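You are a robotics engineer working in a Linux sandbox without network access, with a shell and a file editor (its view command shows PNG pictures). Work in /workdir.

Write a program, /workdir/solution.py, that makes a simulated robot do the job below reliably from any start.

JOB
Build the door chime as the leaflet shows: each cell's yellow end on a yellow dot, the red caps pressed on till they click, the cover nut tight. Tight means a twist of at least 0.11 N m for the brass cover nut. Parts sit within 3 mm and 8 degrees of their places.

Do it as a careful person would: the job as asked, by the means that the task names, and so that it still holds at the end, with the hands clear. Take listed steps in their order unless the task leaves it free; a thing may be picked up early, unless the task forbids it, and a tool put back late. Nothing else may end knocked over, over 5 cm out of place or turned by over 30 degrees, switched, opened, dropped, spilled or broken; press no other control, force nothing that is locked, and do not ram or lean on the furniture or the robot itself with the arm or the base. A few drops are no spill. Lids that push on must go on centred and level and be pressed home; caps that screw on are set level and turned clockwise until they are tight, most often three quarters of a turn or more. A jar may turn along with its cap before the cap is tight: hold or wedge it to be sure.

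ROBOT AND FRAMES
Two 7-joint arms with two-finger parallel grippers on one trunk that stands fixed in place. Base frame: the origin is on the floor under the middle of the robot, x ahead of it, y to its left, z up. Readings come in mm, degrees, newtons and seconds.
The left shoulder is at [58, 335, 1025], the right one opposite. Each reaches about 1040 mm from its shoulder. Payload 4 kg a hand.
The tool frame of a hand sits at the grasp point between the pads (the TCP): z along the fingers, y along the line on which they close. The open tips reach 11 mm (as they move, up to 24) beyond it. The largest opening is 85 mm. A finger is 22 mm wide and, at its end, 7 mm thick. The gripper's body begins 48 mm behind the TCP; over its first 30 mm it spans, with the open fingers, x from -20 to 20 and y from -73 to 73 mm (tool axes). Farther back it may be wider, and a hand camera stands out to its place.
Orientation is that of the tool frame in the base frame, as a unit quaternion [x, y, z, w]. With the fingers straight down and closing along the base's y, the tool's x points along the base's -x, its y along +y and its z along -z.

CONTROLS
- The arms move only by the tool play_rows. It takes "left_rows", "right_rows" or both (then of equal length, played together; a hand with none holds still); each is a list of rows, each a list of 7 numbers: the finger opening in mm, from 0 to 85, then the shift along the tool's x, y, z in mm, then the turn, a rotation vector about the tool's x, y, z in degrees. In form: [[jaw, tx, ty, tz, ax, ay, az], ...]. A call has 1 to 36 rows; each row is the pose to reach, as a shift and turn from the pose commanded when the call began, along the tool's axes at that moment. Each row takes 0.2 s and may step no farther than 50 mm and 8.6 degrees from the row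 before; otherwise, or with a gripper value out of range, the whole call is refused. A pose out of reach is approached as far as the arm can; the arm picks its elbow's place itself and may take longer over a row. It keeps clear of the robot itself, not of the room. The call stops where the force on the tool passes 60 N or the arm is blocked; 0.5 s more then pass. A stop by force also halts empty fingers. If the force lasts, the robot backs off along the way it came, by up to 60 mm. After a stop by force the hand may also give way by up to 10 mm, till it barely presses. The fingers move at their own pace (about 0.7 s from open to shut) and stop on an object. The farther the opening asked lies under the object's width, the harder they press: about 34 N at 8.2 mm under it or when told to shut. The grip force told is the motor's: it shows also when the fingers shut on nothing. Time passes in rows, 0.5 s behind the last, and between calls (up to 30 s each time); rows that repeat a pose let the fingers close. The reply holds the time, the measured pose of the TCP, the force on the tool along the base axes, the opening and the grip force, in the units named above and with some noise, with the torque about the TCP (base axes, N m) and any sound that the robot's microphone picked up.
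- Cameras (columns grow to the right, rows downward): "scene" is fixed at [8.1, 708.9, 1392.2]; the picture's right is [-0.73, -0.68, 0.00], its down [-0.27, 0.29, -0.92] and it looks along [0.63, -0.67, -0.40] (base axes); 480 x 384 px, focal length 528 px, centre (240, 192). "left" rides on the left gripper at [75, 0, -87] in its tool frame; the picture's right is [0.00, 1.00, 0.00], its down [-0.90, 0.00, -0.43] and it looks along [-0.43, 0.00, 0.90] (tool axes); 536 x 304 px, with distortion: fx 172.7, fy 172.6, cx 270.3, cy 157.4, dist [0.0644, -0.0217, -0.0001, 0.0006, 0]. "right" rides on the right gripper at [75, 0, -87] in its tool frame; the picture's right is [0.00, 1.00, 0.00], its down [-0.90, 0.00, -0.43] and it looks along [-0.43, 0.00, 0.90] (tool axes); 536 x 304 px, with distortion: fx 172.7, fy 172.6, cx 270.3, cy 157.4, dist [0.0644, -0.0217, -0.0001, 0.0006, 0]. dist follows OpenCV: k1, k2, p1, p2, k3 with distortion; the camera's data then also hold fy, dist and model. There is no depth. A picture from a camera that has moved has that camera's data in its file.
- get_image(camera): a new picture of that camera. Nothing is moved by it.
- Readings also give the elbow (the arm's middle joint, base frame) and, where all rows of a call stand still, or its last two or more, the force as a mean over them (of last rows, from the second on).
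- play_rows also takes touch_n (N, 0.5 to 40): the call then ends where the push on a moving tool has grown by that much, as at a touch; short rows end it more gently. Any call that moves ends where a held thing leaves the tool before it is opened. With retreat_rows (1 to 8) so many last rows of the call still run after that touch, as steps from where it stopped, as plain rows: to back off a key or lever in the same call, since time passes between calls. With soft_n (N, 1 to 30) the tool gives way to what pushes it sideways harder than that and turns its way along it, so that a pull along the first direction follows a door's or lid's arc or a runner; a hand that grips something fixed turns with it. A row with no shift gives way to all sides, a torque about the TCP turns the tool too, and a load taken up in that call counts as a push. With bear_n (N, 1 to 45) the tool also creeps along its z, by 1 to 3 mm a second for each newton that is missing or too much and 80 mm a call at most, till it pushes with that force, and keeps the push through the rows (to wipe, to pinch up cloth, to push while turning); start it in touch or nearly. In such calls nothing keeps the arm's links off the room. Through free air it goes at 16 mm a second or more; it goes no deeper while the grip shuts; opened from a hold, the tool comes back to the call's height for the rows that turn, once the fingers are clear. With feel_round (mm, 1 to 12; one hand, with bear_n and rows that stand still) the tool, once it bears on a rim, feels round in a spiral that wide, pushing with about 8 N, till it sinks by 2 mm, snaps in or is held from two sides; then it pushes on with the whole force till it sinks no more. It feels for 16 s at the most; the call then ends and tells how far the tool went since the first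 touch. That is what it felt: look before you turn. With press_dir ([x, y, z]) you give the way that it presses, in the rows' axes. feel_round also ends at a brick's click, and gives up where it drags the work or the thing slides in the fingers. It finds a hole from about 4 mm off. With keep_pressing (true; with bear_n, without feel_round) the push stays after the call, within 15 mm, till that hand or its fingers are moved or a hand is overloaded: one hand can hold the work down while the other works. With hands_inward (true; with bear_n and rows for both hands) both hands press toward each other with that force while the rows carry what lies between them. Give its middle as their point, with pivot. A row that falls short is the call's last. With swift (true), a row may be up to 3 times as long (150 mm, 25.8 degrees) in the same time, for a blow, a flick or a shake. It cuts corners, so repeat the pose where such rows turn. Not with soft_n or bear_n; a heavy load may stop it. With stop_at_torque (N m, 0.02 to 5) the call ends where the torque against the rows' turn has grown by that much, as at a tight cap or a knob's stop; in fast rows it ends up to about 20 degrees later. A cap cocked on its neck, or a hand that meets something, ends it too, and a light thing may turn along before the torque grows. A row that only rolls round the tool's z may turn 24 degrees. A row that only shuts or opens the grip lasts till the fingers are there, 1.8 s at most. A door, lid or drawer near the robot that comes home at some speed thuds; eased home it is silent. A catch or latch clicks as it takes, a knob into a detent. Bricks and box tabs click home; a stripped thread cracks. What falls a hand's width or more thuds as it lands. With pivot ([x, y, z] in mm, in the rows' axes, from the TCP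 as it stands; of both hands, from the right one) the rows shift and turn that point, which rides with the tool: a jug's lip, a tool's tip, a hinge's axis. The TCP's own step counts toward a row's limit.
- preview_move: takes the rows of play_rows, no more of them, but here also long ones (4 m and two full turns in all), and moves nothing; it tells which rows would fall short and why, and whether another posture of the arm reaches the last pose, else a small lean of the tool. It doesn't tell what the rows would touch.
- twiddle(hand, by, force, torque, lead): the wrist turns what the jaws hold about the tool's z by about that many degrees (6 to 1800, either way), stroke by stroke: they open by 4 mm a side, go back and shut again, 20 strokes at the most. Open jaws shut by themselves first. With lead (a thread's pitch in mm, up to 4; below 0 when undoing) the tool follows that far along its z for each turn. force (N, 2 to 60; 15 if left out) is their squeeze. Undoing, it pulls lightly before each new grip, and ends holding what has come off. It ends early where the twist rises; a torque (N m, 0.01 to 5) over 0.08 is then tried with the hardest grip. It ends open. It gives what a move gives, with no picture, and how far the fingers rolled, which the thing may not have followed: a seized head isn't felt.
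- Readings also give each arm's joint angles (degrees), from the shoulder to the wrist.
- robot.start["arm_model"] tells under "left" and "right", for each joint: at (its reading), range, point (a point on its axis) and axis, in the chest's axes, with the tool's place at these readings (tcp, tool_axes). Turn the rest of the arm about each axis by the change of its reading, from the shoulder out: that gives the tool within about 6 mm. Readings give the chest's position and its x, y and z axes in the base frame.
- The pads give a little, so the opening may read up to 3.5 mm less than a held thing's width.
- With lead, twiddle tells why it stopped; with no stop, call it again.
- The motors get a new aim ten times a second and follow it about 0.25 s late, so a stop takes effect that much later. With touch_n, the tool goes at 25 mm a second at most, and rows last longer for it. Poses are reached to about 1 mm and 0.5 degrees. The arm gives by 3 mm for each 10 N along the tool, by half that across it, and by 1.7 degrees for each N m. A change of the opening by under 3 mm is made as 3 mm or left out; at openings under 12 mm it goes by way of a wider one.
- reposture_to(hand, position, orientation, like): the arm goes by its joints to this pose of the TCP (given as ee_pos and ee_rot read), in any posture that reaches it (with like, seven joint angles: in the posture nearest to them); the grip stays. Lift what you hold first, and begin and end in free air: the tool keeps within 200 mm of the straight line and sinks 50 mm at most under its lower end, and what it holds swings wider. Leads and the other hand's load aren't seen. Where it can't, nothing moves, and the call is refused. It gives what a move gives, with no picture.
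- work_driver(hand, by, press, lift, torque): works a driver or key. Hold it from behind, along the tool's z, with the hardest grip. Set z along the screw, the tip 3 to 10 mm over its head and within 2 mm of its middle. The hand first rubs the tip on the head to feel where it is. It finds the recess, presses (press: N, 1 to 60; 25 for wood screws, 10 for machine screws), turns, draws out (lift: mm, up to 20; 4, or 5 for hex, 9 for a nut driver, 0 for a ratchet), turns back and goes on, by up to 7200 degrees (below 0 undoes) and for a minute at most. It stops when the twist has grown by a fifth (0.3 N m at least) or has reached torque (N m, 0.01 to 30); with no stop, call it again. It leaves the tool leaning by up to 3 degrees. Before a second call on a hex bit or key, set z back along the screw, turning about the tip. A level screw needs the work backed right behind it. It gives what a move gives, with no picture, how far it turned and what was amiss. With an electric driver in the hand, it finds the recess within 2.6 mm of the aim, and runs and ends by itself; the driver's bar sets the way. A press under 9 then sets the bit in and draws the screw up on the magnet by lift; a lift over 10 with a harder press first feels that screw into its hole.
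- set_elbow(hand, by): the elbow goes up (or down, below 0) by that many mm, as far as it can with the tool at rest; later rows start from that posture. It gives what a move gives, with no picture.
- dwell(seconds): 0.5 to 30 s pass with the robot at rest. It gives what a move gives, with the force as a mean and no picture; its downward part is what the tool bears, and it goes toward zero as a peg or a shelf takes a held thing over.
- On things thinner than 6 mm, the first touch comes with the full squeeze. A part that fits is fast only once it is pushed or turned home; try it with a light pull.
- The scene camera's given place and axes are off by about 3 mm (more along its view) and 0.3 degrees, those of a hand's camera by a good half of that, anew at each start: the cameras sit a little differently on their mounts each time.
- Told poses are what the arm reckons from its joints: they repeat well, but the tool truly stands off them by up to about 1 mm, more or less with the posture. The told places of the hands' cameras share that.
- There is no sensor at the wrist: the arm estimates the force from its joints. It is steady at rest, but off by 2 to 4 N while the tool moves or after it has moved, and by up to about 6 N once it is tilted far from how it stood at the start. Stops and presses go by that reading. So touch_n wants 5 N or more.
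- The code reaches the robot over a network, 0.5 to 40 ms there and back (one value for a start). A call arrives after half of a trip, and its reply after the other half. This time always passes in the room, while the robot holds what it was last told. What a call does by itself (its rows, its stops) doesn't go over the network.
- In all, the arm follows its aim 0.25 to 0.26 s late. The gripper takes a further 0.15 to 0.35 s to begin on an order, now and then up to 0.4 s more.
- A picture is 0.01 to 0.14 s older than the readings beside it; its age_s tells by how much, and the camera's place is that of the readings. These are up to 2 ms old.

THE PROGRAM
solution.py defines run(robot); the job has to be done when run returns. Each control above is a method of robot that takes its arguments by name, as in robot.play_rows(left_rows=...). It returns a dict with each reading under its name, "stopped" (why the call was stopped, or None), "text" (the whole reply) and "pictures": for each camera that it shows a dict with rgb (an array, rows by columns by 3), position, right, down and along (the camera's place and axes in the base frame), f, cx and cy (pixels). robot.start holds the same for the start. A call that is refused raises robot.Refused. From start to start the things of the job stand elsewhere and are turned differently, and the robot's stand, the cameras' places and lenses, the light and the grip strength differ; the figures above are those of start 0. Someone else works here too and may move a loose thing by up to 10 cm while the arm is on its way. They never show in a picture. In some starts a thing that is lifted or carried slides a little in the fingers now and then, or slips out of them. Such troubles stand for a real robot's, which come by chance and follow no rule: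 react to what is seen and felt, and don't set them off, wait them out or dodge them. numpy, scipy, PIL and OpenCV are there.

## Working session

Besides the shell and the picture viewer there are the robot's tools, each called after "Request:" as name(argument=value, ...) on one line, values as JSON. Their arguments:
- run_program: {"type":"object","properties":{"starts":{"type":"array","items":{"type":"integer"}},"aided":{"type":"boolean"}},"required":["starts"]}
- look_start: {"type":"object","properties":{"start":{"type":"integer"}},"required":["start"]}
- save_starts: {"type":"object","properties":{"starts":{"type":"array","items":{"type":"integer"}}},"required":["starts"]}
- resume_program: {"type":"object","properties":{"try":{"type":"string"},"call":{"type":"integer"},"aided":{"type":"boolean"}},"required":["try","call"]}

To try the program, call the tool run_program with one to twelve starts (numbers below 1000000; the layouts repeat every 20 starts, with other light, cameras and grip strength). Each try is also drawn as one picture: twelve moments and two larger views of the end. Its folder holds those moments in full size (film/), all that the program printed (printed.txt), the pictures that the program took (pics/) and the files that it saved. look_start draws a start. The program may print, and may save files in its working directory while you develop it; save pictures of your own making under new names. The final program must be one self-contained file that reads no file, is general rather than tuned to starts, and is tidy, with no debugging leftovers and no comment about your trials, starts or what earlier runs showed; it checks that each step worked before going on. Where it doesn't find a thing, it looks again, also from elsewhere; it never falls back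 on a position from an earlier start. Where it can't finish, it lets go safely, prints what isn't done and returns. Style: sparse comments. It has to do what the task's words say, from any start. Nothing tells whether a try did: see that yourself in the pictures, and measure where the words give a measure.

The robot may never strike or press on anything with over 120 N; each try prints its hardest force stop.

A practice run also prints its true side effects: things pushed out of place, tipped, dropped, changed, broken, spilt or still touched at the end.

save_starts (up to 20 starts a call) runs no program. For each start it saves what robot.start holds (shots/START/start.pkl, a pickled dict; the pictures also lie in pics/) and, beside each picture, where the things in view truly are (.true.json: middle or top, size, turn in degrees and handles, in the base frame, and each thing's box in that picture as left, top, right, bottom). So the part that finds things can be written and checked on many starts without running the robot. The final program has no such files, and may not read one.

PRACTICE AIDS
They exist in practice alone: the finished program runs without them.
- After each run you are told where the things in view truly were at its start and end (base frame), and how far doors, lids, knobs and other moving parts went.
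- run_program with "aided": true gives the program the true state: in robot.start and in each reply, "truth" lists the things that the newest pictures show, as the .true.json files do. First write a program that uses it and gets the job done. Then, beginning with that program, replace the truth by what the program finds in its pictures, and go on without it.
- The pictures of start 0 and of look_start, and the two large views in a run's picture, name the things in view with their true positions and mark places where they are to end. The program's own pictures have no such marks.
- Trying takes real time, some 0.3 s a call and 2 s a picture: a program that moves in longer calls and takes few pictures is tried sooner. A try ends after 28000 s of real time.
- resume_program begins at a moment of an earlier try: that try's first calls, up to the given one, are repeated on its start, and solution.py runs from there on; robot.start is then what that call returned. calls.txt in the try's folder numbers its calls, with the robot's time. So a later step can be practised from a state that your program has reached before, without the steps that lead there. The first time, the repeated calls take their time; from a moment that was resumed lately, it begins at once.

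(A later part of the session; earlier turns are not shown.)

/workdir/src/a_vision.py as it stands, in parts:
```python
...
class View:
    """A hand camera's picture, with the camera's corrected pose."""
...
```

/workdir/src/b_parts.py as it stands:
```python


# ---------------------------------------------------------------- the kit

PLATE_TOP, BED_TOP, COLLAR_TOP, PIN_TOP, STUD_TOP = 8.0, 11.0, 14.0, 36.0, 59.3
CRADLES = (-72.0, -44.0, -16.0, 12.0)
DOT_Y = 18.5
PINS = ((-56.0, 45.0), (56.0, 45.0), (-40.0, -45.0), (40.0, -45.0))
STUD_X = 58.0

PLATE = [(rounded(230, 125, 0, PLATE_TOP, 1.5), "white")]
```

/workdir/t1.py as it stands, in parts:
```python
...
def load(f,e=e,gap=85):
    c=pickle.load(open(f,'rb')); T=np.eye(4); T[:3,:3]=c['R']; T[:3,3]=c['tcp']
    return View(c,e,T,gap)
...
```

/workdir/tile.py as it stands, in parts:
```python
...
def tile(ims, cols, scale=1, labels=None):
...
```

```bash
cd /workdir; cat lib0.py; cat geo.py; cat t1.py; cat t2.py; cat tile.py; cat v.py; ls runs runs/*/ | head -120
```

```text
import time, pickle
import numpy as np, cv2
from scipy.spatial.transform import Rotation as Rot

DOWN = np.array([[-1., 0, 0], [0, 1, 0], [0, 0, -1]])
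def rz(a): return Rot.from_euler('z', a, degrees=True).as_matrix()
def ry(a): return Rot.from_euler('y', a, degrees=True).as_matrix()
def rx(a): return Rot.from_euler('x', a, degrees=True).as_matrix()
def down(yaw=0, pitch=0): return rz(yaw) @ ry(-pitch) @ DOWN

class Arm:
    def __init__(s, robot, side):
        s.r, s.side = robot, side
        s.take(robot.start); s.jaw = 85.
        s.cp, s.cR = s.p.copy(), s.R.copy()
    def take(s, o):
        s.o = o
        s.p = np.array(o[s.side + '_ee_pos'], float)
        s.R = Rot.from_quat(o[s.side + '_ee_rot']).as_matrix()
    def rows(s, p, R, jaw, step=45, astep=8):
        d = s.cR.T @ (np.asarray(p, float) - s.cp)
        w = Rot.from_matrix(s.cR.T @ R).as_rotvec(degrees=True)
        n = int(max(1, np.ceil(np.linalg.norm(d) / step), np.ceil(np.linalg.norm(w) / astep)))
        return [[jaw, *(d * k / n), *(w * k / n)] for k in range(1, n + 1)]
    def go(s, p=None, R=None, jaw=None, step=45, hold=0, **kw):
        p = s.cp if p is None else np.asarray(p, float); R = s.cR if R is None else R
        if jaw is not None: s.jaw = jaw
        rows = s.rows(p, R, s.jaw, step)
        rows += rows[-1:] * hold
        t = time.time()
        o = s.r.play_rows(**{s.side + '_rows': [list(map(float, r)) for r in rows]}, **kw)
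        s.take(o)
        if o['stopped']: s.cp, s.cR = s.p.copy(), s.R.copy()
        else: s.cp, s.cR = p.copy(), R.copy()
        print(s.side, 'go', np.round(p, 1), 'err', np.round(s.p - p, 2), np.round(Rot.from_matrix(s.R @ R.T).as_rotvec(degrees=True), 2), 'F', o[s.side + '_ft_force'], 'op', o[s.side + '_opening'], o[s.side + '_grasp_force'], o['stopped'], list(o['pictures']), round(time.time() - t, 2))
        return o
    def pic(s, name=None):
        t = time.time()
        o = s.r.get_image(camera=s.side)
        p = dict(o['pictures'][s.side]); p['tcp'] = s.p; p['R'] = s.R
        if name: pickle.dump(p, open(name + '.pkl', 'wb'))
        print('pic', name, round(time.time() - t, 2))
        return p
import numpy as np, cv2, pickle
def proj(c,P):
    P=np.asarray(P,float)-c['position']
    x,y,z=P@c['right'],P@c['down'],P@c['along']
    x,y=x/z,y/z
    if 'dist' in c:
        k1,k2,p1,p2,k3=c['dist']; r=x*x+y*y; g=1+k1*r+k2*r*r+k3*r**3
        x,y=x*g+2*p1*x*y+p2*(r+2*x*x), y*g+p1*(r+2*y*y)+2*p2*x*y
    return np.stack([c['f']*x+c['cx'],c.get('fy',c['f'])*y+c['cy']],-1)
def ray(c,uv):
    uv=np.asarray(uv,float).reshape(-1,1,2)
    K=np.array([[c['f'],0,c['cx']],[0,c.get('fy',c['f']),c['cy']],[0,0,1]])
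    n=cv2.undistortPointsIter(uv,K,np.array(c.get('dist',np.zeros(5)),float),None,None,(3,50,1e-9))[:,0]
    return n[:,:1]*c['right']+n[:,1:]*c['down']+c['along']
def hit(c,uv,z):
    d=ray(c,uv); return c['position']+d*((z-c['position'][2])/d[:,2])[:,None]
def tri(cs,uvs):
    A=np.zeros((3,3));b=np.zeros(3)
    for c,uv in zip(cs,uvs):
        d=ray(c,uv)[0]; d/=np.linalg.norm(d); M=np.eye(3)-np.outer(d,d); A+=M;b+=M@c['position']
    return np.linalg.solve(A,b)
def ortho(c,x0,x1,y0,y1,z,res,grid=0):
    xs=np.arange(x1,x0,-res); ys=np.arange(y1,y0,-res)
    Y,X=np.meshgrid(ys,xs)
    P=np.stack([X,Y,np.full_like(X,z)],-1)
    uv=proj(c,P).astype(np.float32)
    Q=P-c['position']; zz=Q@c['along']
    bad=(zz<1)|(np.hypot(Q@c['right'],Q@c['down'])>1.85*zz)
    uv[bad]=-10
    im=cv2.remap(c['rgb'][...,::-1].copy(),uv[...,0],uv[...,1],cv2.INTER_CUBIC)
    if grid:
        for x in np.arange(np.ceil(x0/grid)*grid,x1,grid):
            r=int(round((x1-x)/res)); im[max(r-0,0):r+1,::6]=(255,255,0); cv2.putText(im,str(int(x)),(0,r),0,.4,(255,255,0),1)
        for y in np.arange(np.ceil(y0/grid)*grid,y1,grid):
            r=int(round((y1-y)/res)); im[::6,r:r+1]=(255,255,0); cv2.putText(im,str(int(y)),(r,10),0,.4,(255,255,0),1)
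    return im
from scipy.spatial.transform import Rotation as Rot
def corr(c,e):
    c=dict(c); A=np.c_[c['right'],c['down'],c['along']]
    c['position']=c['position']+A@e[:3]; A=A@Rot.from_rotvec(np.radians(e[3:6])).as_matrix()
    c['right'],c['down'],c['along']=A.T
    return c
def plane(c,O,U,V,u0,u1,v0,v1,res,grid=0,gain=1):
    us=np.arange(u0,u1,res); vs=np.arange(v1,v0,-res)
    A,B=np.meshgrid(us,vs)
    P=np.asarray(O,float)+A[...,None]*np.asarray(U,float)+B[...,None]*np.asarray(V,float)
    uv=proj(c,P).astype(np.float32)
    Q=P-c['position']; zz=Q@c['along']
    uv[(zz<1)|(np.hypot(Q@c['right'],Q@c['down'])>1.85*zz)]=-10
    im=cv2.remap(c['rgb'][...,::-1].copy(),uv[...,0],uv[...,1],cv2.INTER_LANCZOS4)
    if gain!=1: im=(255*(im/255.)**gain).astype(np.uint8)
    if grid: drawgrid(im,u0,u1,v0,v1,res,grid)
    return im
def drawgrid(im,u0,u1,v0,v1,res,grid):
    for v in np.arange(np.ceil(v0/grid)*grid,v1,grid):
        r=int(round((v1-v)/res)); im[r:r+1,::5]=(255,128,0); cv2.putText(im,f'{v:g}',(0,r),0,.4,(255,0,0),1)
    for u in np.arange(np.ceil(u0/grid)*grid,u1,grid):
        r=int(round((u-u0)/res)); im[::5,r:r+1]=(255,128,0); cv2.putText(im,f'{u:g}',(r,10),0,.4,(255,0,0),1)
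exec(open('src/a_vision.py').read()); exec(open('src/b_parts.py').read())
import pickle,time
from tile import tile
np.set_printoptions(precision=2,suppress=True,linewidth=170)
e=np.load('mine/e5.npy')[:6]
def load(f,e=e,gap=85):
    c=pickle.load(open(f,'rb')); T=np.eye(4); T[:3,:3]=c['R']; T[:3,3]=c['tcp']
    return View(c,e,T,gap)
def draw(v,shape,T,sc=3,reach=1.5):
    im=cv2.resize(v.rgb[...,::-1].astype(np.uint8),None,fx=sc,fy=sc,interpolation=cv2.INTER_CUBIC)
    cs,_=cv2.findContours(cv2.resize(v.clear,None,fx=sc,fy=sc,interpolation=cv2.INTER_NEAREST),cv2.RETR_LIST,cv2.CHAIN_APPROX_NONE); cv2.drawContours(im,cs,-1,(255,0,255),1)
    p,n,ed,w=find_edges(v,shape,T,reach); uv=v.project(apply(T,p))
    for a,b,k in zip(uv,ed,w):
        ok=np.linalg.norm(a-b)<.7 and k>.2
        cv2.circle(im,tuple(np.round((a+.5)*sc-.5).astype(int)),1,(0,255,0) if ok else (0,0,255),-1)
    return im
if __name__=='__main__':
    V=[load(f'runs/004_start5/r{k}.pkl') for k in range(42)]
    B=pose(423.3,-85.4,905.6,-90)
    DOTS=[(cylinder(10,11,11,x,18.5*s),'brass') for x,s in zip(CRADLES,(1,-1,1,-1))]
    for k in range(24):
        t=time.time(); out=[]
        for sh in (PLATE,DOTS,PLATE+DOTS):
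            f=Fit([V[k]],sh,B,[5,5,2,0,0,3]); out+=[untwist(inv(B)@f.pose)[[0,1,2,5]],round(f.score,2),round(f.swell,2)]
        print(k,*out,round(time.time()-t,2))
    cv2.imwrite('mine/o.png',tile([draw(V[k],PLATE+DOTS,B) for k in (2,15)],1))
from t1 import *
from scipy.optimize import least_squares
def calib(V,B,shape=PLATE):
    x=np.zeros(13); spread=np.array([2.5,2.5,2.5,.2,.2,.2,5,5,.1,.1,.1,3,.3])
    for span in (6,4,2,1.5,1.5):
        for v in V: v.place(x[:6])
        ed=[find_edges(v,shape,B@twist(x[6:12]),span) for v in V]
        def misses(x):
            at=B@twist(x[6:12]); out=[]
            for v,(p,n,s,_) in zip(V,ed):
                v.place(x[:6]); out.append(((v.project(apply(at,p))-s)*n).sum(1)+x[12])
            return np.concatenate(out)
        x,sig=solve(misses,np.concatenate([e[3] for e in ed]),x,np.zeros(13),spread,max(.5,span-1))
    return x,sig
V=[load(f'runs/004_start5/r{k}.pkl') for k in range(42)]
B=pose(423.3,-85.4,905,-90)
if __name__=='__main__':
    for ks in ([13,16,19,22],[2,15,19,23],[1,2,3,4,5,6,13,14,15,16,17,18,19,20,21,22,23]):
        x,s=calib([V[k] for k in ks],B); print(x,s)
    np.save('mine/e5b.npy',x)
x=np.load('mine/e5b.npy')
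for v in V: v.place(x[:6])
B=B@twist(x[6:12])
def dims(name,views,make,p0,T,spread):
    p=np.array(p0,float); x=np.zeros(7); n=len(p); spread=np.r_[np.maximum(spread,1e-3),.1]
    T=Fit(views,make(*p),T,spread[:6]).pose
    best=None
    def cost(p):
        f=Fit(views,make(*p),T,spread[:6],2)
        r=[]
        for v in views:
            P,N,S,W=find_edges(v,make(*p),f.pose,1.5); d=((v.project(apply(f.pose,P))-S)*N).sum(1); r.append(np.c_[np.log1p((d/.4)**2)*W,W])
        r=np.vstack(r); return r[:,0].sum()/r[:,1].sum(),f
    c,f=cost(p)
    for st in (1,.5,.25):
        for rep in range(2):
            for i in range(n):
                for s in (st,-st):
                    while True:
                        q=p.copy(); q[i]+=s; c2,f2=cost(q)
                        if c2<c-1e-3: p,c,f=q,c2,f2
                        else: break
    print(name,p,round(c,2),'pose',f.pose[:3,3],round(yaw_of(f.pose),2),'score',round(f.score,2),'swell',round(f.swell,2))
    return make(*p),f.pose
if __name__=='__main__':
    S=[3,3,0,0,0,3];S0=[3,3,0,0,0,0]
    ims=[]
    def show(v,r,w=90):
        im=draw(v,*r,sc=4); u,vv=(v.project(r[1][:3,3])*4).astype(int); u=np.clip(u,w*2,im.shape[1]-w*2); vv=np.clip(vv,200,im.shape[0]-200); ims.append(im[vv-200:vv+200,u-w*2:u+w*2][::-1,::-1])
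    r=dims('nut',[V[k] for k in (28,31,33,39)],lambda d,h,b:[(cylinder(d,0,h),'brass'),(cylinder(b,h,h),'dark')],[22,14,6.4],pose(504,-432,905),S0); show(V[31],r); show(V[28],r)
    r=dims('cap',[V[k] for k in (1,4,26,27,29,40,41)],lambda d,h,b:[(np.vstack([cylinder(d,0,h-b),cylinder(d-2*b,h,h)]),'red')],[14,12,1],pose(391,-232,905),S0); show(V[26],r);show(V[41],r)
    r=dims('grommet',[V[k] for k in (2,3,19,20,22)],lambda d,h:[(cylinder(d,0,h),'dark')],[14,10],pose(397,79,905),S0); show(V[3],r)
    r=dims('coil',[V[k] for k in (29,30,34,38,39)],lambda l,w,h:[(box(l,w,h,h),'red')],[33.5,25,29],pose(515,-272,905,-77),S); show(V[39],r); show(V[30],r)
    r=dims('long',[V[k] for k in (26,28,29,30,38,39,40)],lambda l,w,h,b:[(box(l,w,0,4),'brass')]+[(cylinder(b,4,4,s*h),'dark') for s in(-1,1)],[190,20,56,6],pose(452,-333,917,-85),[3,3,2,0,0,3]);show(V[39],r)
    r=dims('short',[V[k] for k in (26,27,28,29,38,39,40)],lambda l,w,h,b:[(box(l,w,0,4),'brass')]+[(cylinder(b,4,4,s*h),'dark') for s in(-1,1)],[156,20,40,6],pose(401,-338,917,-85),[3,3,2,0,0,3]);show(V[40],r)
    r=dims('clamp',[V[k] for k in (26,27,39,40)],lambda l,w,h,b:[(box(l,w,0,9),'blue')]+[(cylinder(b,9,9,s*h),'hole') for s in(-1,1)],[158,14,72.5,6],pose(353,-342,917,-85),[3,3,2,0,0,3]);show(V[40],r)
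    def cover(h,pitch,x0,y0,sl,sw,hole,hl,hw,hx):
        return [(box(230,125,0,h),'brown'),(rounded(hl,hw,h-3,51,2.5,hx),'green'),(cylinder(7,h,h,hole),'dark')]+[(box(sw,sl,h,h,x0+(i-7.5)*pitch,s*y0),'dark') for i in range(16) for s in(-1,1)]
    r=dims('cover',[V[k] for k in (35,36,37)],cover,[39,12,0,39,26,4,58,95,24,-30],pose(633,-325,905,-90),[3,3,0,0,0,3])
    cv2.imwrite('mine/o.png',np.vstack([tile(ims,5),cv2.resize(draw(V[35],*r),(1800,1020))[300:]]))
import sys, cv2, numpy as np
def tile(ims, cols, scale=1, labels=None):
    h=max(i.shape[0] for i in ims); w=max(i.shape[1] for i in ims)
    rows=(len(ims)+cols-1)//cols
    out=np.zeros((rows*h,cols*w,3),np.uint8)
    for k,i in enumerate(ims):
        i=i.copy()
        if labels: cv2.putText(i,str(labels[k]),(4,16),0,0.55,(0,255,255),2)
        r,c=divmod(k,cols); out[r*h:r*h+i.shape[0],c*w:c*w+i.shape[1]]=i
    if scale!=1: out=cv2.resize(out,None,fx=scale,fy=scale,interpolation=cv2.INTER_CUBIC if scale>1 else cv2.INTER_AREA)
    return out
import sys
from geo import *
from tile import tile
d=sys.argv[1]; sc=float(sys.argv[2]); cols=int(sys.argv[3]); names=sys.argv[4:]
ims=[cv2.resize(np.ascontiguousarray(pickle.load(open(f'{d}/{n}.pkl','rb'))['rgb'][::-1,::-1,::-1]),None,fx=sc,fy=sc,interpolation=cv2.INTER_CUBIC) for n in names]
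cv2.imwrite('mine/v.png',tile(ims,cols,1,names))
runs:
002_start1
003_start0
004_start5
005_start5

runs/002_start1/:
pics

runs/003_start0/:
a0.pkl
b0.pkl
b1.pkl
b10.pkl
b11.pkl
b2.pkl
b3.pkl
b4.pkl
b5.pkl
b6.pkl
b7.pkl
b8.pkl
b9.pkl
c0.pkl
c1.pkl
c2.pkl
c3.pkl
c4.pkl
calls.txt
film
film.png
pics
printed.txt
solution.py

runs/004_start5/:
calls.txt
film
film.png
l42.pkl
l43.pkl
l44.pkl
l45.pkl
l46.pkl
pics
printed.txt
r0.pkl
r1.pkl
r10.pkl
r11.pkl
r12.pkl
r13.pkl
r14.pkl
r15.pkl
r16.pkl
r17.pkl
r18.pkl
r19.pkl
r2.pkl
r20.pkl
r21.pkl
r22.pkl
r23.pkl
r24.pkl
r25.pkl
r26.pkl
r27.pkl
r28.pkl
r29.pkl
r3.pkl
r30.pkl
r31.pkl
r32.pkl
r33.pkl
r34.pkl
r35.pkl
r36.pkl
r37.pkl
r38.pkl
r39.pkl
r4.pkl
r40.pkl
r41.pkl
r5.pkl
r6.pkl
r7.pkl
r8.pkl
r9.pkl
solution.py

runs/005_start5/:
calls.txt
film
film.png
g0.pkl
g1.pkl
g2.pkl
g3.pkl
g4.pkl
j0.pkl
j14.pkl
j20.pkl
j28.pkl
j40.pkl
j60.pkl
j85.pkl
pics
printed.txt
solution.py
```

View /workdir/start0/pics/000_scene.png

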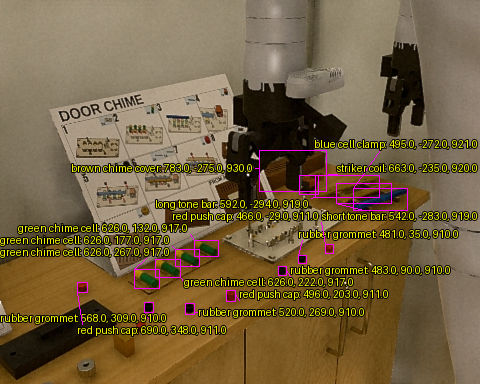

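```bash
cd /workdir; python3 v.py runs/004_start5 1.2 3 r0 r1 r2 r26 r31 r35 r39 l42 l44; cat runs/004_start5/solution.py | sed -n 42,120p; ls shots/0 shots/0/pics; python3 -c "
import json,glob
for f in sorted(glob.glob('shots/5/pics/*true.json')):
    print(f); print(open(f).read()[:3000])
"
```

```text
        print('pic', name, round(time.time() - t, 2))
        return p

def run(robot):
    L, R = Arm(robot, 'left'), Arm(robot, 'right')
    L.go([400, 300, 1150])
    k = 0
    def shot(A, p, yaw, pitch, tag):
        nonlocal k
        A.go(p, down(yaw, pitch), hold=3); A.pic(f'{tag}{k}'); k += 1
    shot(R, [423, -86, 1100], 0, 0, 'r')
    for x in (440, 490):
        for y in (-160, -86, -10): shot(R, [x, y, 985], 0, 0, 'r')
    for y in (-10, -86, -160): shot(R, [430, y, 985], 0, 30, 'r')
    for y in (-160, -86, -10): shot(R, [400, y, 975], 0, 45, 'r')
    shot(R, [423, -86, 1000], 0, 0, 'r')
    for y in (-20, -90, -160, -230): shot(R, [423, y, 985], -90, 0, 'r')
    for y in (-160, -86, -10): shot(R, [410, y, 985], -175, 0, 'r')
    for y in (60, -10, -90): shot(R, [423, y, 985], -270, 0, 'r')
    shot(R, [423, -200, 1050], -170, 0, 'r')
    shot(R, [423, -300, 1020], -60, 0, 'r')
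    for x, y in ((420, -290), (420, -390), (480, -390), (480, -290), (540, -272), (540, -420)): shot(R, [x, y, 975], 0, 0, 'r')
    shot(R, [520, -272, 960], 0, 35, 'r')
    shot(R, [520, -420, 945], 0, 35, 'r')
    shot(R, [560, -272, 1000], 0, 0, 'r')
    shot(R, [670, -290, 1000], 0, 0, 'r')
    shot(R, [670, -370, 1000], 0, 0, 'r')
    shot(R, [620, -330, 1000], 0, 35, 'r')
    shot(R, [520, -290, 1000], -90, 0, 'r')
    shot(R, [520, -290, 965], -90, 0, 'r')
    shot(R, [400, -330, 960], -90, 0, 'r')
    shot(R, [380, -330, 950], 0, 40, 'r')
    shot(L, [480, 150, 960], 0, 0, 'l')
    shot(L, [470, 150, 950], 0, 35, 'l')
    shot(L, [470, 150, 950], 90, 0, 'l')
    shot(L, [400, 210, 940], 0, 0, 'l')
    shot(L, [380, 210, 935], 0, 35, 'l')
shots/0:
pics
start.pkl

shots/0/pics:
000_left.json
000_left.png
000_left.true.json
000_right.json
000_right.png
000_right.true.json
000_scene.json
000_scene.png
000_scene.true.json
shots/5/pics/000_left.true.json
{"time_s": 0.0, "things": [{"name": "rubber grommet", "centre": [371.0, 249.0, 910.0], "size": [14.0, 14.0, 10.0], "yaw": -113.0, "tilt": 0, "foot_top_z": [905.0, 915.0], "box": [369, 63, 379, 72]}, {"name": "green chime cell", "centre": [476.0, 217.0, 917.0], "size": [14.0, 14.0, 50.0], "yaw": -90.0, "tilt": 90, "foot_top_z": [910.0, 925.0], "box": [342, 110, 353, 133]}, {"name": "rubber grommet", "centre": [328.0, -148.0, 910.0], "size": [14.0, 14.0, 10.0], "yaw": 48.0, "tilt": 0, "foot_top_z": [905.0, 915.0], "box": [157, 35, 169, 46]}, {"name": "green chime cell", "centre": [476.0, 172.0, 917.0], "size": [14.0, 14.0, 50.0], "yaw": -90.0, "tilt": 90, "foot_top_z": [910.0, 925.0], "box": [321, 110, 331, 133]}, {"name": "rubber grommet", "centre": [397.0, 79.0, 910.0], "size": [14.0, 14.0, 10.0], "yaw": -170.0, "tilt":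 0, "foot_top_z": [905.0, 915.0], "box": [282, 79, 289, 87]}, {"name": "green chime cell", "centre": [476.0, 127.0, 917.0], "size": [14.0, 14.0, 50.0], "yaw": -90.0, "tilt": 90, "foot_top_z": [910.0, 925.0], "box": [302, 110, 310, 133]}, {"name": "rubber grommet", "centre": [343.0, 62.0, 910.0], "size": [14.0, 14.0, 10.0], "yaw": 178.0, "tilt": 0, "foot_top_z": [905.0, 915.0], "box": [273, 47, 281, 56]}, {"name": "green chime cell", "centre": [476.0, 82.0, 917.0], "size": [14.0, 14.0, 50.0], "yaw": -90.0, "tilt": 90, "foot_top_z": [910.0, 925.0], "box": [282, 110, 290, 133]}, {"name": "long tone bar", "centre": [452.0, -333.0, 919.0], "size": [190.0, 20.0, 4.0], "yaw": -85.0, "tilt": 0, "foot_top_z": [917.0, 921.0], "box": [38, 100, 134, 119]}, {"name": "short tone bar", "centre": [401.0, -338.0, 919.0], "size": [156.0, 20.0, 4.0], "yaw": -85.0, "tilt": 0, "foot_top_z": [917.0, 921.0], "box": [30, 74, 114, 93]}, {"name": "blue cell clamp", "centre": [353.0, -342.0, 921.0], "size": [158.0, 14.0, 9.0], "yaw": -85.0, "tilt": 0, "foot_top_z": [917.0, 926.0], "box": [14, 46, 101, 65]}, {"name": "striker coil", "centre": [515.0, -272.0, 920.0], "size": [28.0, 62.0, 30.0], "yaw": -167.0, "tilt": 0, "foot_top_z": [905.0, 935.0], "box": [110, 130, 143, 149]}, {"name": "brown chime cover", "centre": [633.0, -325.0, 930.0], "size": [230.0, 125.0, 51.0], "yaw": -90.0, "tilt": 0, "foot_top_z": [905.0, 956.0], "box": [50, 158, 166, 209]}, {"name": "red push cap", "centre": [379.0, 185.0, 911.0], "size": [14.0, 14.0, 12.0], "yaw": 94.0, "tilt": 0, "foot_top_z": [905.0, 917.0], "box": [335, 68, 344, 77]}, {"name": "red push cap", "centre": [337.0, 278.0, 911.0], "size": [14.0, 14.0, 12.0], "yaw": 169.0, "tilt": 0, "foot_top_z": [905.0, 917.0], "box": [388, 41, 401, 50]}, {"name": "red push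 cap", "centre": [327.0, -224.0, 911.0], "size": [14.0, 14.0, 12.0], "yaw": 5.0, "tilt": 0, "foot_top_z": [905.0, 917.0], "box": [114, 34, 127, 44]}]}
shots/5/pics/000_right.true.json
{"time_s": 0.0, "things": [{"name": "rubber grommet", "centre": [371.0, 249.0, 910.0], "size": [14.0, 14.0, 10.0], "yaw": -113.0, "tilt": 0, "foot_top_z": [905.0, 915.0], "box": [532, 106, 545, 115]}, {"name": "green chime cell", "centre": [476.0, 217.0, 917.0], "size": [14.0, 14.0, 50.0], "yaw": -90.0, "tilt": 90, "foot_top_z": [910.0, 925.0], "box": [489, 149, 511, 172]}, {"name": "rubber grommet", "centre": [328.0, -148.0, 910.0], "size": [14.0, 14.0, 10.0], "yaw": 48.0, "tilt": 0, "foot_top_z": [905.0, 915.0], "box": [328, 83, 338, 91]}, {"name": "green chime cell", "centre": [476.0, 172.0, 917.0], "size": [14.0, 14.0, 50.0], "yaw": -90.0, "tilt": 90, "foot_top_z": [910.0, 925.0], "box": [468, 149, 489, 172]}, {"name": "rubber grommet", "centre": [397.0, 79.0, 910.0], "size": [14.0, 14.0, 10.0], "yaw": -170.0, "tilt": 0, "foot_top_z": [905.0, 915.0], "box": [440, 119, 452, 128]}, {"name": "green chime cell", "centre": [476.0, 127.0, 917.0], "size": [14.0, 14.0, 50.0], "yaw": -90.0, "tilt": 90, "foot_top_z": [910.0, 925.0], "box": [446, 149, 467, 172]}, {"name": "rubber grommet", "centre": [343.0, 62.0, 910.0], "size": [14.0, 14.0, 10.0], "yaw": 178.0, "tilt": 0, "foot_top_z": [905.0, 915.0], "box": [442, 90, 456, 99]}, {"name": "green chime cell", "centre": [476.0, 82.0, 917.0], "size": [14.0, 14.0, 50.0], "yaw": -90.0, "tilt": 90, "foot_top_z": [910.0, 925.0], "box": [425, 149, 443, 172]}, {"name": "long tone bar", "centre": [452.0, -333.0, 919.0], "size": [190.0, 20.0, 4.0], "yaw": -85.0, "tilt": 0, "foot_top_z": [917.0, 921.0], "box": [191, 143, 282, 159]}, {"name": "short tone bar",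 "centre": [401.0, -338.0, 919.0], "size": [156.0, 20.0, 4.0], "yaw": -85.0, "tilt": 0, "foot_top_z": [917.0, 921.0], "box": [193, 119, 272, 136]}, {"name": "blue cell clamp", "centre": [353.0, -342.0, 921.0], "size": [158.0, 14.0, 9.0], "yaw": -85.0, "tilt": 0, "foot_top_z": [917.0, 926.0], "box": [184, 94, 270, 111]}, {"name": "striker coil", "centre": [515.0, -272.0, 920.0], "size": [28.0, 62.0, 30.0], "yaw": -167.0, "tilt": 0, "foot_top_z": [905.0, 935.0], "box": [253, 167, 280, 187]}, {"name": "brown chime cover", "centre": [633.0, -325.0, 930.0], "size": [230.0, 125.0, 51.0], "yaw": -90.0, "tilt": 0, "foot_top_z": [905.0, 956.0], "box": [199, 193, 294, 242]}, {"name": "red push cap", "centre": [379.0, 185.0, 911.0], "size": [14.0, 14.0, 12.0], "yaw": 94.0, "tilt": 0, "foot_top_z": [905.0, 917.0], "box": [499, 109, 514, 118]}, {"name": "red push cap", "centre": [337.0, 278.0, 911.0], "size": [14.0, 14.0, 12.0], "yaw": 169.0, "tilt": 0, "foot_top_z": [905.0, 917.0], "box": [553, 89, 565, 98]}, {"name": "red push cap", "centre": [327.0, -224.0, 911.0], "size": [14.0, 14.0, 12.0], "yaw": 5.0, "tilt": 0, "foot_top_z": [905.0, 917.0], "box": [288, 83, 295, 92]}]}
shots/5/pics/000_scene.true.json
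{"time_s": 0.0, "things": [{"name": "rubber grommet", "centre": [371.0, 249.0, 910.0], "size": [14.0, 14.0, 10.0], "yaw": -113.0, "tilt": 0, "foot_top_z": [905.0, 915.0]}, {"name": "green chime cell", "centre": [476.0, 217.0, 917.0], "size": [14.0, 14.0, 50.0], "yaw": -90.0, "tilt": 90, "foot_top_z": [910.0, 925.0]}, {"name": "rubber grommet", "centre": [328.0, -148.0, 910.0], "size": [14.0, 14.0, 10.0], "yaw": 48.0, "tilt": 0, "foot_top_z": [905.0, 915.0]}, {"name": "green chime cell", "centre": [476.0, 172.0, 917.0], "size": [14.0, 14.0, 50.0], "yaw": -90.0, "tilt": 90, "foot_top_z": [910.0, 925.0]}, {"name": "rubber grommet", "centre": [397.0, 79.0, 910.0], "size": [14.0, 14.0, 10.0], "yaw": -170.0, "tilt": 0, "foot_top_z": [905.0, 915.0]}, {"name": "green chime cell", "centre": [476.0, 127.0, 917.0], "size": [14.0, 14.0, 50.0], "yaw": -90.0, "tilt": 90, "foot_top_z": [910.0, 925.0]}, {"name": "rubber grommet", "centre": [343.0, 62.0, 910.0], "size": [14.0, 14.0, 10.0], "yaw": 178.0, "tilt": 0, "foot_top_z": [905.0, 915.0]}, {"name": "green chime cell", "centre": [476.0, 82.0, 917.0], "size": [14.0, 14.0, 50.0], "yaw": -90.0, "tilt": 90, "foot_top_z": [910.0, 925.0]}, {"name": "long tone bar", "centre": [452.0, -333.0, 919.0], "size": [190.0, 20.0, 4.0], "yaw": -85.0, "tilt": 0, "foot_top_z": [917.0, 921.0]}, {"name": "short tone bar", "centre": [401.0, -338.0, 919.0], "size": [156.0, 20.0, 4.0], "yaw": -85.0, "tilt": 0, "foot_top_z": [917.0, 921.0], "box": [249, 184, 264, 193]}, {"name": "blue cell clamp", "centre": [353.0, -342.0, 921.0], "size": [158.0, 14.0, 9.0], "yaw": -85.0, "tilt": 0, "foot_top_z": [917.0, 926.0], "box": [258, 184, 271, 195]}, {"name": "striker coil", "centre": [515.0, -272.0, 920.0], "size": [28.0, 62.0, 30.0], "yaw": -167.0, "tilt": 0, "foot_top_z":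 [905.0, 935.0]}, {"name": "brown chime cover", "centre": [633.0, -325.0, 930.0], "size": [230.0, 125.0, 51.0], "yaw": -90.0, "tilt": 0, "foot_top_z": [905.0, 956.0], "box": [215, 170, 227, 190]}, {"name": "red push cap", "centre": [379.0, 185.0, 911.0], "size": [14.0, 14.0, 12.0], "yaw": 94.0, "tilt": 0, "foot_top_z": [905.0, 917.0]}, {"name": "red push cap", "centre": [337.0, 278.0, 911.0], "size": [14.0, 14.0, 12.0], "yaw": 169.0, "tilt": 0, "foot_top_z": [905.0, 917.0]}, {"name": "red push cap", "centre": [327.0, -224.0, 911.0], "size": [14.0, 14.0, 12.0], "yaw": 5.0, "tilt": 0, "foot_top_z": [905.0, 917.0]}]}
```

View /workdir/mine/v.png

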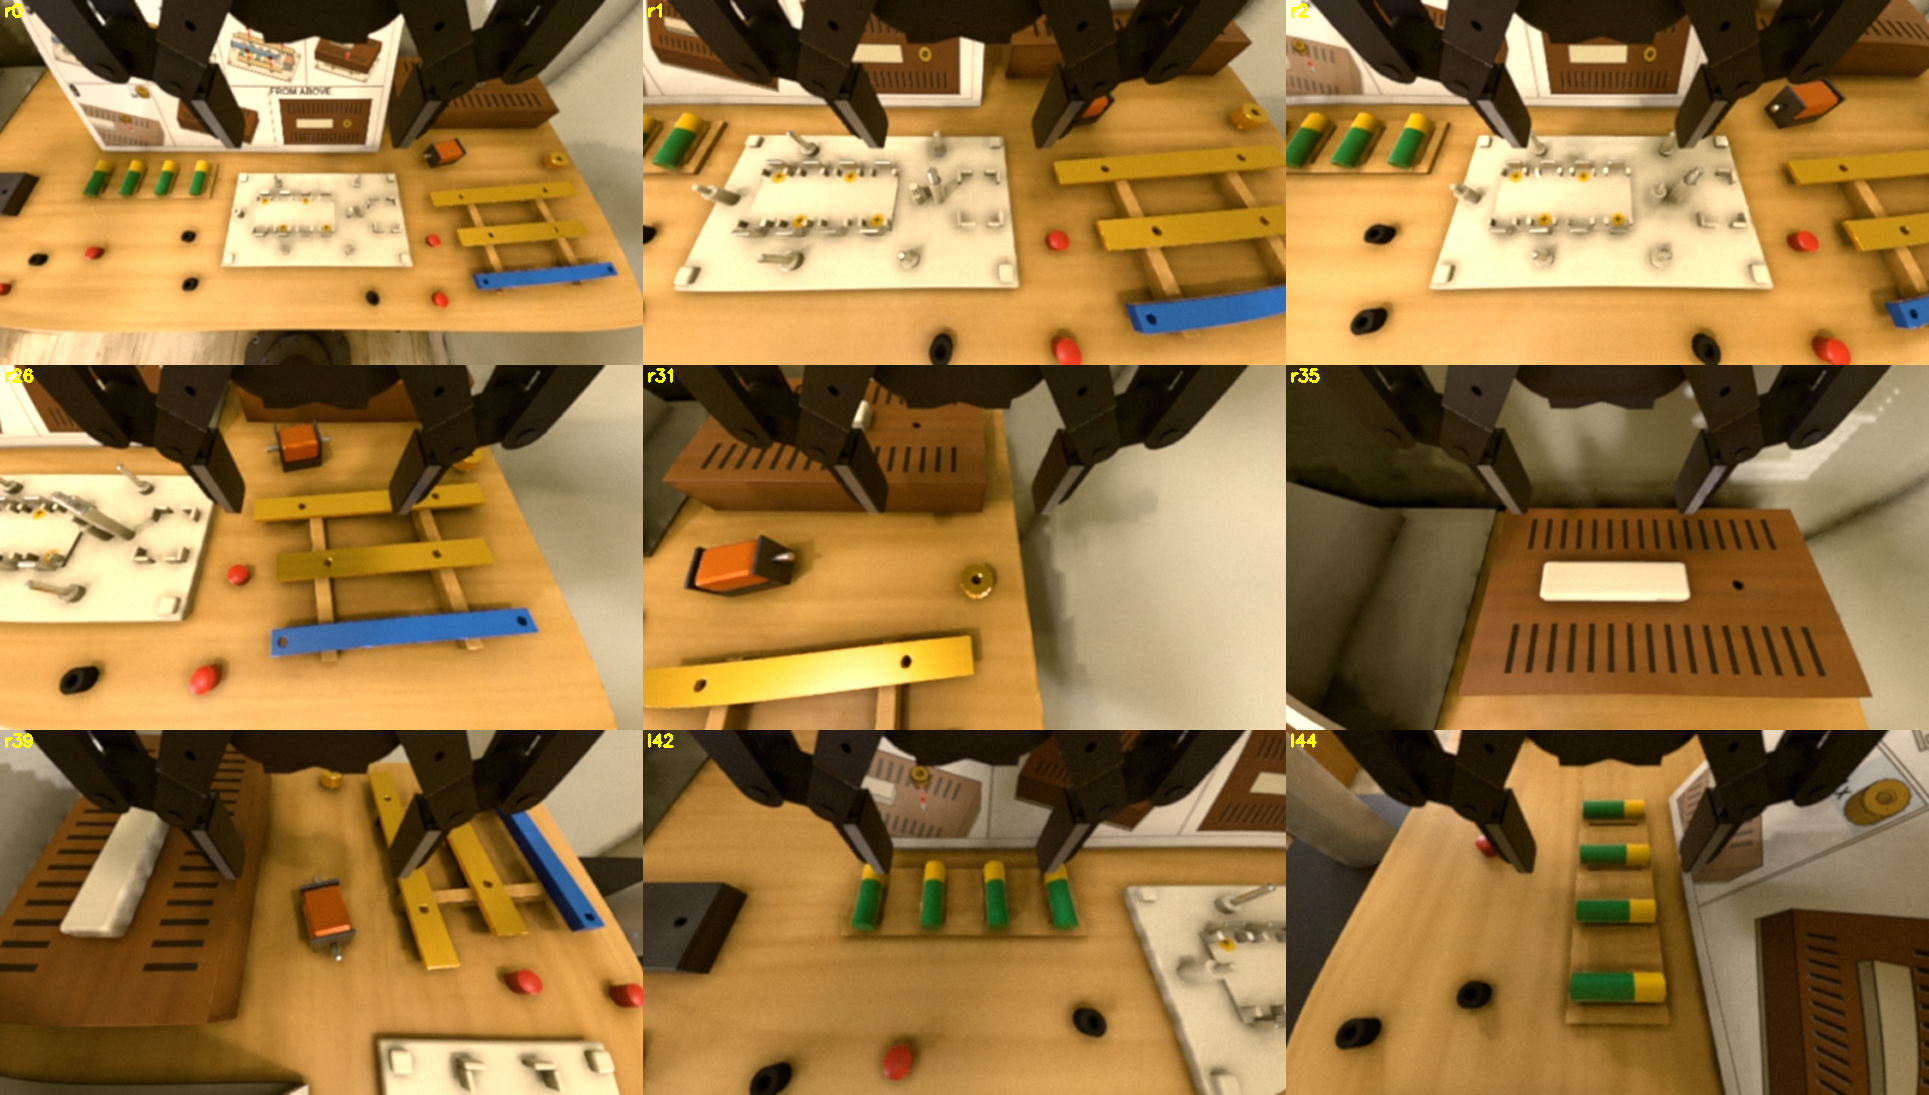

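```bash
cd /workdir; cat > lay.py <<'E'
import json,glob,numpy as np
def things(s):
    d={}
    for f in sorted(glob.glob(f'shots/{s}/pics/*true.json')):
        for t in json.load(open(f))['things']: d[(t['name'],tuple(t['centre']))]=t
    return list(d.values())
if __name__=='__main__':
  for s in range(20):
    T=things(s); cv=[t for t in T if 'cover' in t['name']]
    def f(k): return ' '.join(f"({t['centre'][0]:.0f},{t['centre'][1]:.0f}{(','+str(int(t['yaw']))) if k not in ('grommet','cap') else ''})" for t in T if k in t['name'])
    print(s,'cover',f('cover'),'coil',f('coil'),'long',f('long'),'clamp',f('clamp'),'nut',f('nut'))
    print('    G',f('grommet'),' C',f('cap'),' cell',f('chime cell'))
E
python3 lay.py; python3 -c "
import pickle
s=pickle.load(open('shots/5/start.pkl','rb'))
print(s.keys()); print(s['arm_model']); print(s['text'])"; cat runs/005_start5/printed.txt | tail -30
```

```text
0 cover (783,-275,-90) coil (663,-235,-175) long (592,-294,-103) clamp (495,-272,-103) nut 
    G (520,269) (568,309) (483,90) (481,35)  C (690,348) (466,-29) (496,203)  cell (626,267,-90) (626,222,-90) (626,177,-90) (626,132,-90)
1 cover (683,-333,-89) coil (560,-252,41) long (496,-344,-94) clamp (397,-338,-94) nut 
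    G (442,126) (368,5) (386,97) (379,158)  C (384,-31) (486,273) (457,77)  cell (519,209,-91) (518,164,-91) (518,119,-91) (517,74,-91)
2 cover (676,-343,-84) coil (569,-354,-4) long (517,-323,-85) clamp (418,-331,-85) nut 
    G (408,123) (441,258) (367,-54) (384,-174)  C (574,292) (387,39) (409,160)  cell (476,204,-80) (484,159,-80) (492,115,-80) (500,71,-80)
3 cover (674,-335,-89) coil (559,-274,98) long (489,-328,-97) clamp (390,-317,-97) nut 
    G (369,26) (442,216) (484,272) (384,75)  C (415,154) (382,144) (427,69)  cell (526,217,-90) (526,172,-90) (526,127,-90) (526,82,-90)
4 cover (685,-389,-89) coil (580,-357,-3) long (506,-388,-103) clamp (409,-365,-103) nut 
    G (389,36) (383,-75) (434,68) (433,18)  C (403,151) (547,230) (411,220)  cell (499,176,-82) (505,131,-82) (512,87,-82) (518,42,-82)
5 cover (633,-325,-90) coil (515,-272,-167) long (452,-333,-85) clamp (353,-342,-85) nut 
    G (371,249) (328,-148) (397,79) (343,62)  C (379,185) (337,278) (327,-224)  cell (476,217,-90) (476,172,-90) (476,127,-90) (476,82,-90)
6 cover (620,-217,-86) coil (520,-225,0) long (477,-242,-88) clamp (378,-246,-88) nut 
    G (325,128) (333,-96) (603,379) (344,342)  C (358,408) (342,184) (429,378)  cell (453,317,-84) (458,272,-84) (463,227,-84) (468,183,-84)
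7 cover (733,-225,-90) coil (600,-275,-5) long (543,-215,-96) clamp (444,-205,-96) nut 
    G (680,399) (609,371) (428,1) (527,368)  C (507,245) (437,285) (620,429)  cell (576,318,-90) (576,273,-90) (576,228,-90) (576,183,-90)
8 cover (734,-271,-90) coil (623,-256,143) long (564,-299,-90) clamp (465,-300,-90) nut 
    G (416,278) (432,-23) (515,336) (439,121)  C (509,171) (484,335) (431,89)  cell (576,267,-90) (576,222,-90) (576,177,-90) (576,132,-90)
9 cover (637,-378,-91) coil (506,-311,74) long (443,-389,-92) clamp (344,-386,-92) nut 
    G (413,91) (379,84) (333,-93) (415,29)  C (398,240) (310,13) (368,177)  cell (471,156,-86) (475,111,-86) (478,66,-86) (481,22,-86)
10 cover (733,-275,-90) coil (619,-249,35) long (547,-270,-86) clamp (448,-277,-86) nut 
    G (500,172) (660,356) (452,318) (507,307)  C (484,266) (426,67) (652,314)  cell (564,295,-86) (567,250,-86) (571,205,-86) (574,160,-86)
11 cover (684,-337,-89) coil (570,-272,-123) long (487,-347,-95) clamp (389,-338,-95) nut 
    G (451,228) (467,68) (432,148) (396,115)  C (423,64) (372,271) (357,22)  cell (521,253,-89) (522,208,-89) (523,163,-89) (524,118,-89)
12 cover (727,-222,-90) coil (606,-226,97) long (535,-240,-98) clamp (437,-226,-98) nut 
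    G (510,382) (472,188) (454,156) (414,40)  C (442,388) (702,403) (438,101)  cell (562,323,-89) (563,278,-89) (563,233,-89) (564,188,-89)
13 cover (783,-275,-90) coil (663,-251,172) long (601,-305,-93) clamp (502,-300,-93) nut 
    G (656,364) (483,-129) (499,317) (515,227)  C (529,139) (504,178) (476,113)  cell (612,317,-89) (613,272,-89) (615,227,-89) (616,182,-89)
14 cover (783,-325,-90) coil (660,-245,76) long (594,-354,-93) clamp (495,-349,-93) nut 
    G (486,-14) (485,89) (569,224) (541,152)  C (485,173) (542,109) (505,234)  cell (626,218,-90) (626,173,-90) (626,128,-90) (626,83,-90)
15 cover (733,-225,-90) coil (608,-217,22) long (549,-233,-94) clamp (450,-226,-94) nut 
    G (419,38) (449,157) (407,398) (471,300)  C (427,314) (488,165) (460,260)  cell (545,309,-90) (545,264,-90) (545,219,-90) (545,174,-90)
16 cover (683,-325,-90) coil (552,-367,-6) long (492,-345,-81) clamp (395,-361,-81) nut 
    G (377,100) (493,274) (375,-25) (596,309)  C (440,113) (453,59) (444,146)  cell (513,218,-91) (513,173,-91) (512,128,-91) (511,83,-91)
17 cover (735,-228,-89) coil (614,-171,-81) long (553,-235,-90) clamp (454,-235,-90) nut 
    G (615,393) (423,188) (556,350) (436,125)  C (454,378) (428,305) (519,382)  cell (496,299,-72) (510,256,-72) (524,214,-72) (539,171,-72)
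18 cover (673,-381,-95) coil (567,-345,0) long (486,-401,-102) clamp (389,-381,-102) nut 
    G (400,13) (394,144) (458,105) (412,85)  C (415,178) (456,139) (374,-182)  cell (527,177,-92) (525,132,-92) (524,87,-92) (523,42,-92)
19 cover (678,-224,-95) coil (561,-152,-153) long (503,-235,-90) clamp (404,-235,-90) nut 
    G (447,211) (407,197) (450,299) (462,179)  C (412,279) (367,59) (384,146)  cell (526,318,-90) (526,273,-90) (526,228,-90) (526,183,-90)
dict_keys(['stopped', 'text', 'time_s', 'left_ee_pos', 'left_ee_rot', 'left_ft_force', 'left_moment', 'left_opening', 'left_grasp_force', 'left_joint angles', 'left_elbow', 'right_ee_pos', 'right_ee_rot', 'right_ft_force', 'right_moment', 'right_opening', 'right_grasp_force', 'right_joint angles', 'right_elbow', 'chest position', 'chest axes', 'pictures', 'arm_model'])
{'left': {'at': [30.29, 28.89, -12.74, 38.15, 6.63, 113.43, 141.12], 'range': [[-175.0, 175.0], [-126.0, 126.0], [-175.0, 175.0], [2.0, 145.0], [-175.0, 175.0], [-117.0, 117.0], [-175.0, 175.0]], 'point': [[60.0, 330.0, -128.4], [62.7, 334.6, 0.0], [153.7, 288.9, 184.2], [237.2, 232.9, 369.1], [382.0, 108.2, 452.6], [457.7, 47.1, 494.7], [457.5, 46.9, 327.2]], 'axis': [[0.0, 0.0, -1.0], [0.5044, 0.8634, 0.0], [0.4171, -0.2437, 0.8756], [0.6587, 0.7448, -0.1065], [0.7149, -0.5754, 0.3974], [0.6272, 0.7789, -0.0006], [-0.0005, -0.0003, -1.0]], 'slides': [False, False, False, False, False, False, False], 'tcp': [457.4, 46.9, 185.2], 'tool_axes': [[-1.0, -0.0006, 0.0005], [-0.0006, 1.0, -0.0003], [-0.0005, -0.0003, -1.0]]}, 'right': {'at': [-43.93, 6.01, -62.32, 81.14, 5.35, 96.04, 162.35], 'range': [[-175.0, 175.0], [-126.0, 126.0], [-175.0, 175.0], [2.0, 145.0], [-175.0, 175.0], [-117.0, 117.0], [-175.0, 175.0]], 'point': [[60.0, -330.0, -128.4], [56.3, -333.9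, 0.0], [67.7, -353.8, 209.2], [81.6, -363.0, 419.0], [277.1, -294.0, 441.5], [377.4, -261.8, 452.7], [377.3, -261.6, 285.2]], 'axis': [[0.0, 0.0, 1.0], [0.6937, 0.7202, 0.0], [-0.0754, 0.0727, -0.9945], [-0.3121, 0.9455, 0.0928], [-0.9474, -0.3024, -0.1052], [-0.3041, 0.9527, 0.0001], [0.0, 0.0, 1.0]], 'slides': [False, False, False, False, False, False, False], 'tcp': [377.3, -261.6, 143.2], 'tool_axes': [[-1.0, -0.001, 0.0], [-0.001, 1.0, 0.0], [0.0, 0.0, -1.0]]}}
time_s: 0.0
left_ee_pos: [457.4, 46.8, 1210.0]
left_ee_rot: [0.0, 1.0, 0.0, 0.0]
left_ft_force: [0.0, 0.0, 0.0]
left_moment: [0.0, 0.0, 0.0]
left_opening: 85.2
left_grasp_force: 0.1
left_joint angles: [30.3, 28.9, -12.7, 38.2, 6.6, 113.4, 141.1]
left_elbow: [237.0, 233.0, 1393.8]
right_ee_pos: [377.2, -261.7, 1167.9]
right_ee_rot: [0.0, 1.0, 0.0, 0.0]
right_ft_force: [0.0, 0.0, 0.0]
right_moment: [0.0, 0.0, 0.0]
right_opening: 85.2
right_grasp_force: 0.2
right_joint angles: [-43.9, 6.0, -62.3, 81.1, 5.3, 96.0, 162.4]
right_elbow: [82.2, -363.0, 1444.0]
chest position: [0.0, 0.2, 1024.8]
chest axes: [[1.0, -0.0002, 0.0], [0.0002, 1.0, 0.0], [0.0, 0.0, 1.0]]
pic g1 0.5
right go [ 328. -148.  980.] err [-0.9 -0.1  0.1] [ 0.   -0.11  0.  ] F [-0.8, 1.2, -0.4] op 10.4 35.2 None [] 1.05
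right go [ 378.3 -125.4  975. ] err [-0.5  0.3 -0.3] [ 0.   -0.11  0.11] F [-1.0, 2.4, -0.1] op 10.4 35.4 None [] 1.6
pic g2 0.4
right go [ 378.3 -125.4  936. ] err [-0.5  0.5 30.4] [ 0.   -0.11  0.11] F [0.6, 1.3, 1.8] op 13.6 42.9 stopped in row 5 (right hand): the force on the tool changed by as much as was asked; the commanded pose now lies on the row's line, as far along as the tool got [] 1.77
time_s: 86.5
left_ee_pos: [400.5, 299.6, 1149.9]
left_ee_rot: [0.0, 1.0, -0.001, 0.0]
left_ft_force: [-0.1, 1.1, -2.1]
left_moment: [-0.14, 0.06, 0.07]
left_opening: 85.2
left_grasp_force: 0.0
left_joint angles: [-1.0, 4.0, -6.3, 83.3, 0.4, 92.7, 174.6]
left_elbow: [88.9, 336.0, 1445.0]
right_ee_pos: [377.8, -124.9, 966.4]
right_ee_rot: [-0.001, 1.0, 0.0, 0.001]
right_ft_force: [0.6, 1.3, 1.8]
right_moment: [-0.13, 0.23, -0.06]
right_opening: 13.6
right_grasp_force: 42.9
right_joint angles: [-9.0, 24.3, -57.4, 104.0, 22.7, 64.2, 123.8]
right_elbow: [225.1, -364.9, 1411.0]
right joints allow a turn about the tool's z of: [330.0, -100.0]
chest position: [0.0, 0.2, 1024.8]
chest axes: [[1.0, 0.0, 0.0], [0.0, 1.0, 0.0], [0.0, 0.0, 1.0]]
stopped in row 5 (right hand): the force on the tool changed by as much as was asked; the commanded pose now lies on the row's line, as far along as the tool got
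pic g3 0.43
right go [ 377.8 -124.9  966.4] err [0. 0. 0.] [0. 0. 0.] F [0.5, 1.2, 1.8] op 21.9 0.0 None [] 1.35
right go [ 378.3 -125.4  985. ] err [-0.4 -0.5  0. ] [ 0.   -0.   -0.11] F [1.6, 0.9, 1.5] op 21.9 0.0 None [] 0.62
pic g4 0.49
```

```bash
cd /workdir; cat > t3.py <<'E'
from t1 import *
from lay import things
from scipy.spatial.transform import Rotation as Rot
def start(s,side):
    d=pickle.load(open(f'shots/{s}/start.pkl','rb')); T=np.eye(4); T[:3,:3]=Rot.from_quat(d[side+'_ee_rot']).as_matrix(); T[:3,3]=d[side+'_ee_pos']
    return View(d['pictures'][side],np.zeros(6),T,85)
if __name__=='__main__':
    ims=[]
    for s in range(20):
        v=start(s,'right'); ims.append(v.rgb[::-1,::-1,::-1].astype(np.uint8)[40:])
    cv2.imwrite('mine/o.png',tile(ims,4,0.92,list(range(20))))
    p=pickle.load(open(f'shots/3/start.pkl','rb'))['pictures']['right']; print({k:v for k,v in p.items() if k!='rgb'})
E
python3 t3.py; cat shots/3/pics/000_right.json
```

```text
{'position': array([ 298.7, -267.3, 1242.2]), 'right': array([-0.,  1., -0.]), 'down': array([0.9 , 0.  , 0.43]), 'along': array([ 0.43, -0.  , -0.9 ]), 'f': 172.7, 'cx': 270.3, 'cy': 157.4, 'fy': 172.6, 'dist': array([ 0.06, -0.02, -0.  ,  0.  ,  0.  ]), 'model': 'radial', 'age_s': 0.041}
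{"position": [298.7, -267.3, 1242.2], "right": [-0.0001, 1.0, -0.0006], "down": [0.9028, 0.0003, 0.4301], "along": [0.4301, -0.0005, -0.9027], "f": 172.7, "cx": 270.3, "cy": 157.4, "fy": 172.6, "dist": [0.0644, -0.0217, -0.0001, 0.0006, 0], "model": "radial", "age_s": 0.041}
```

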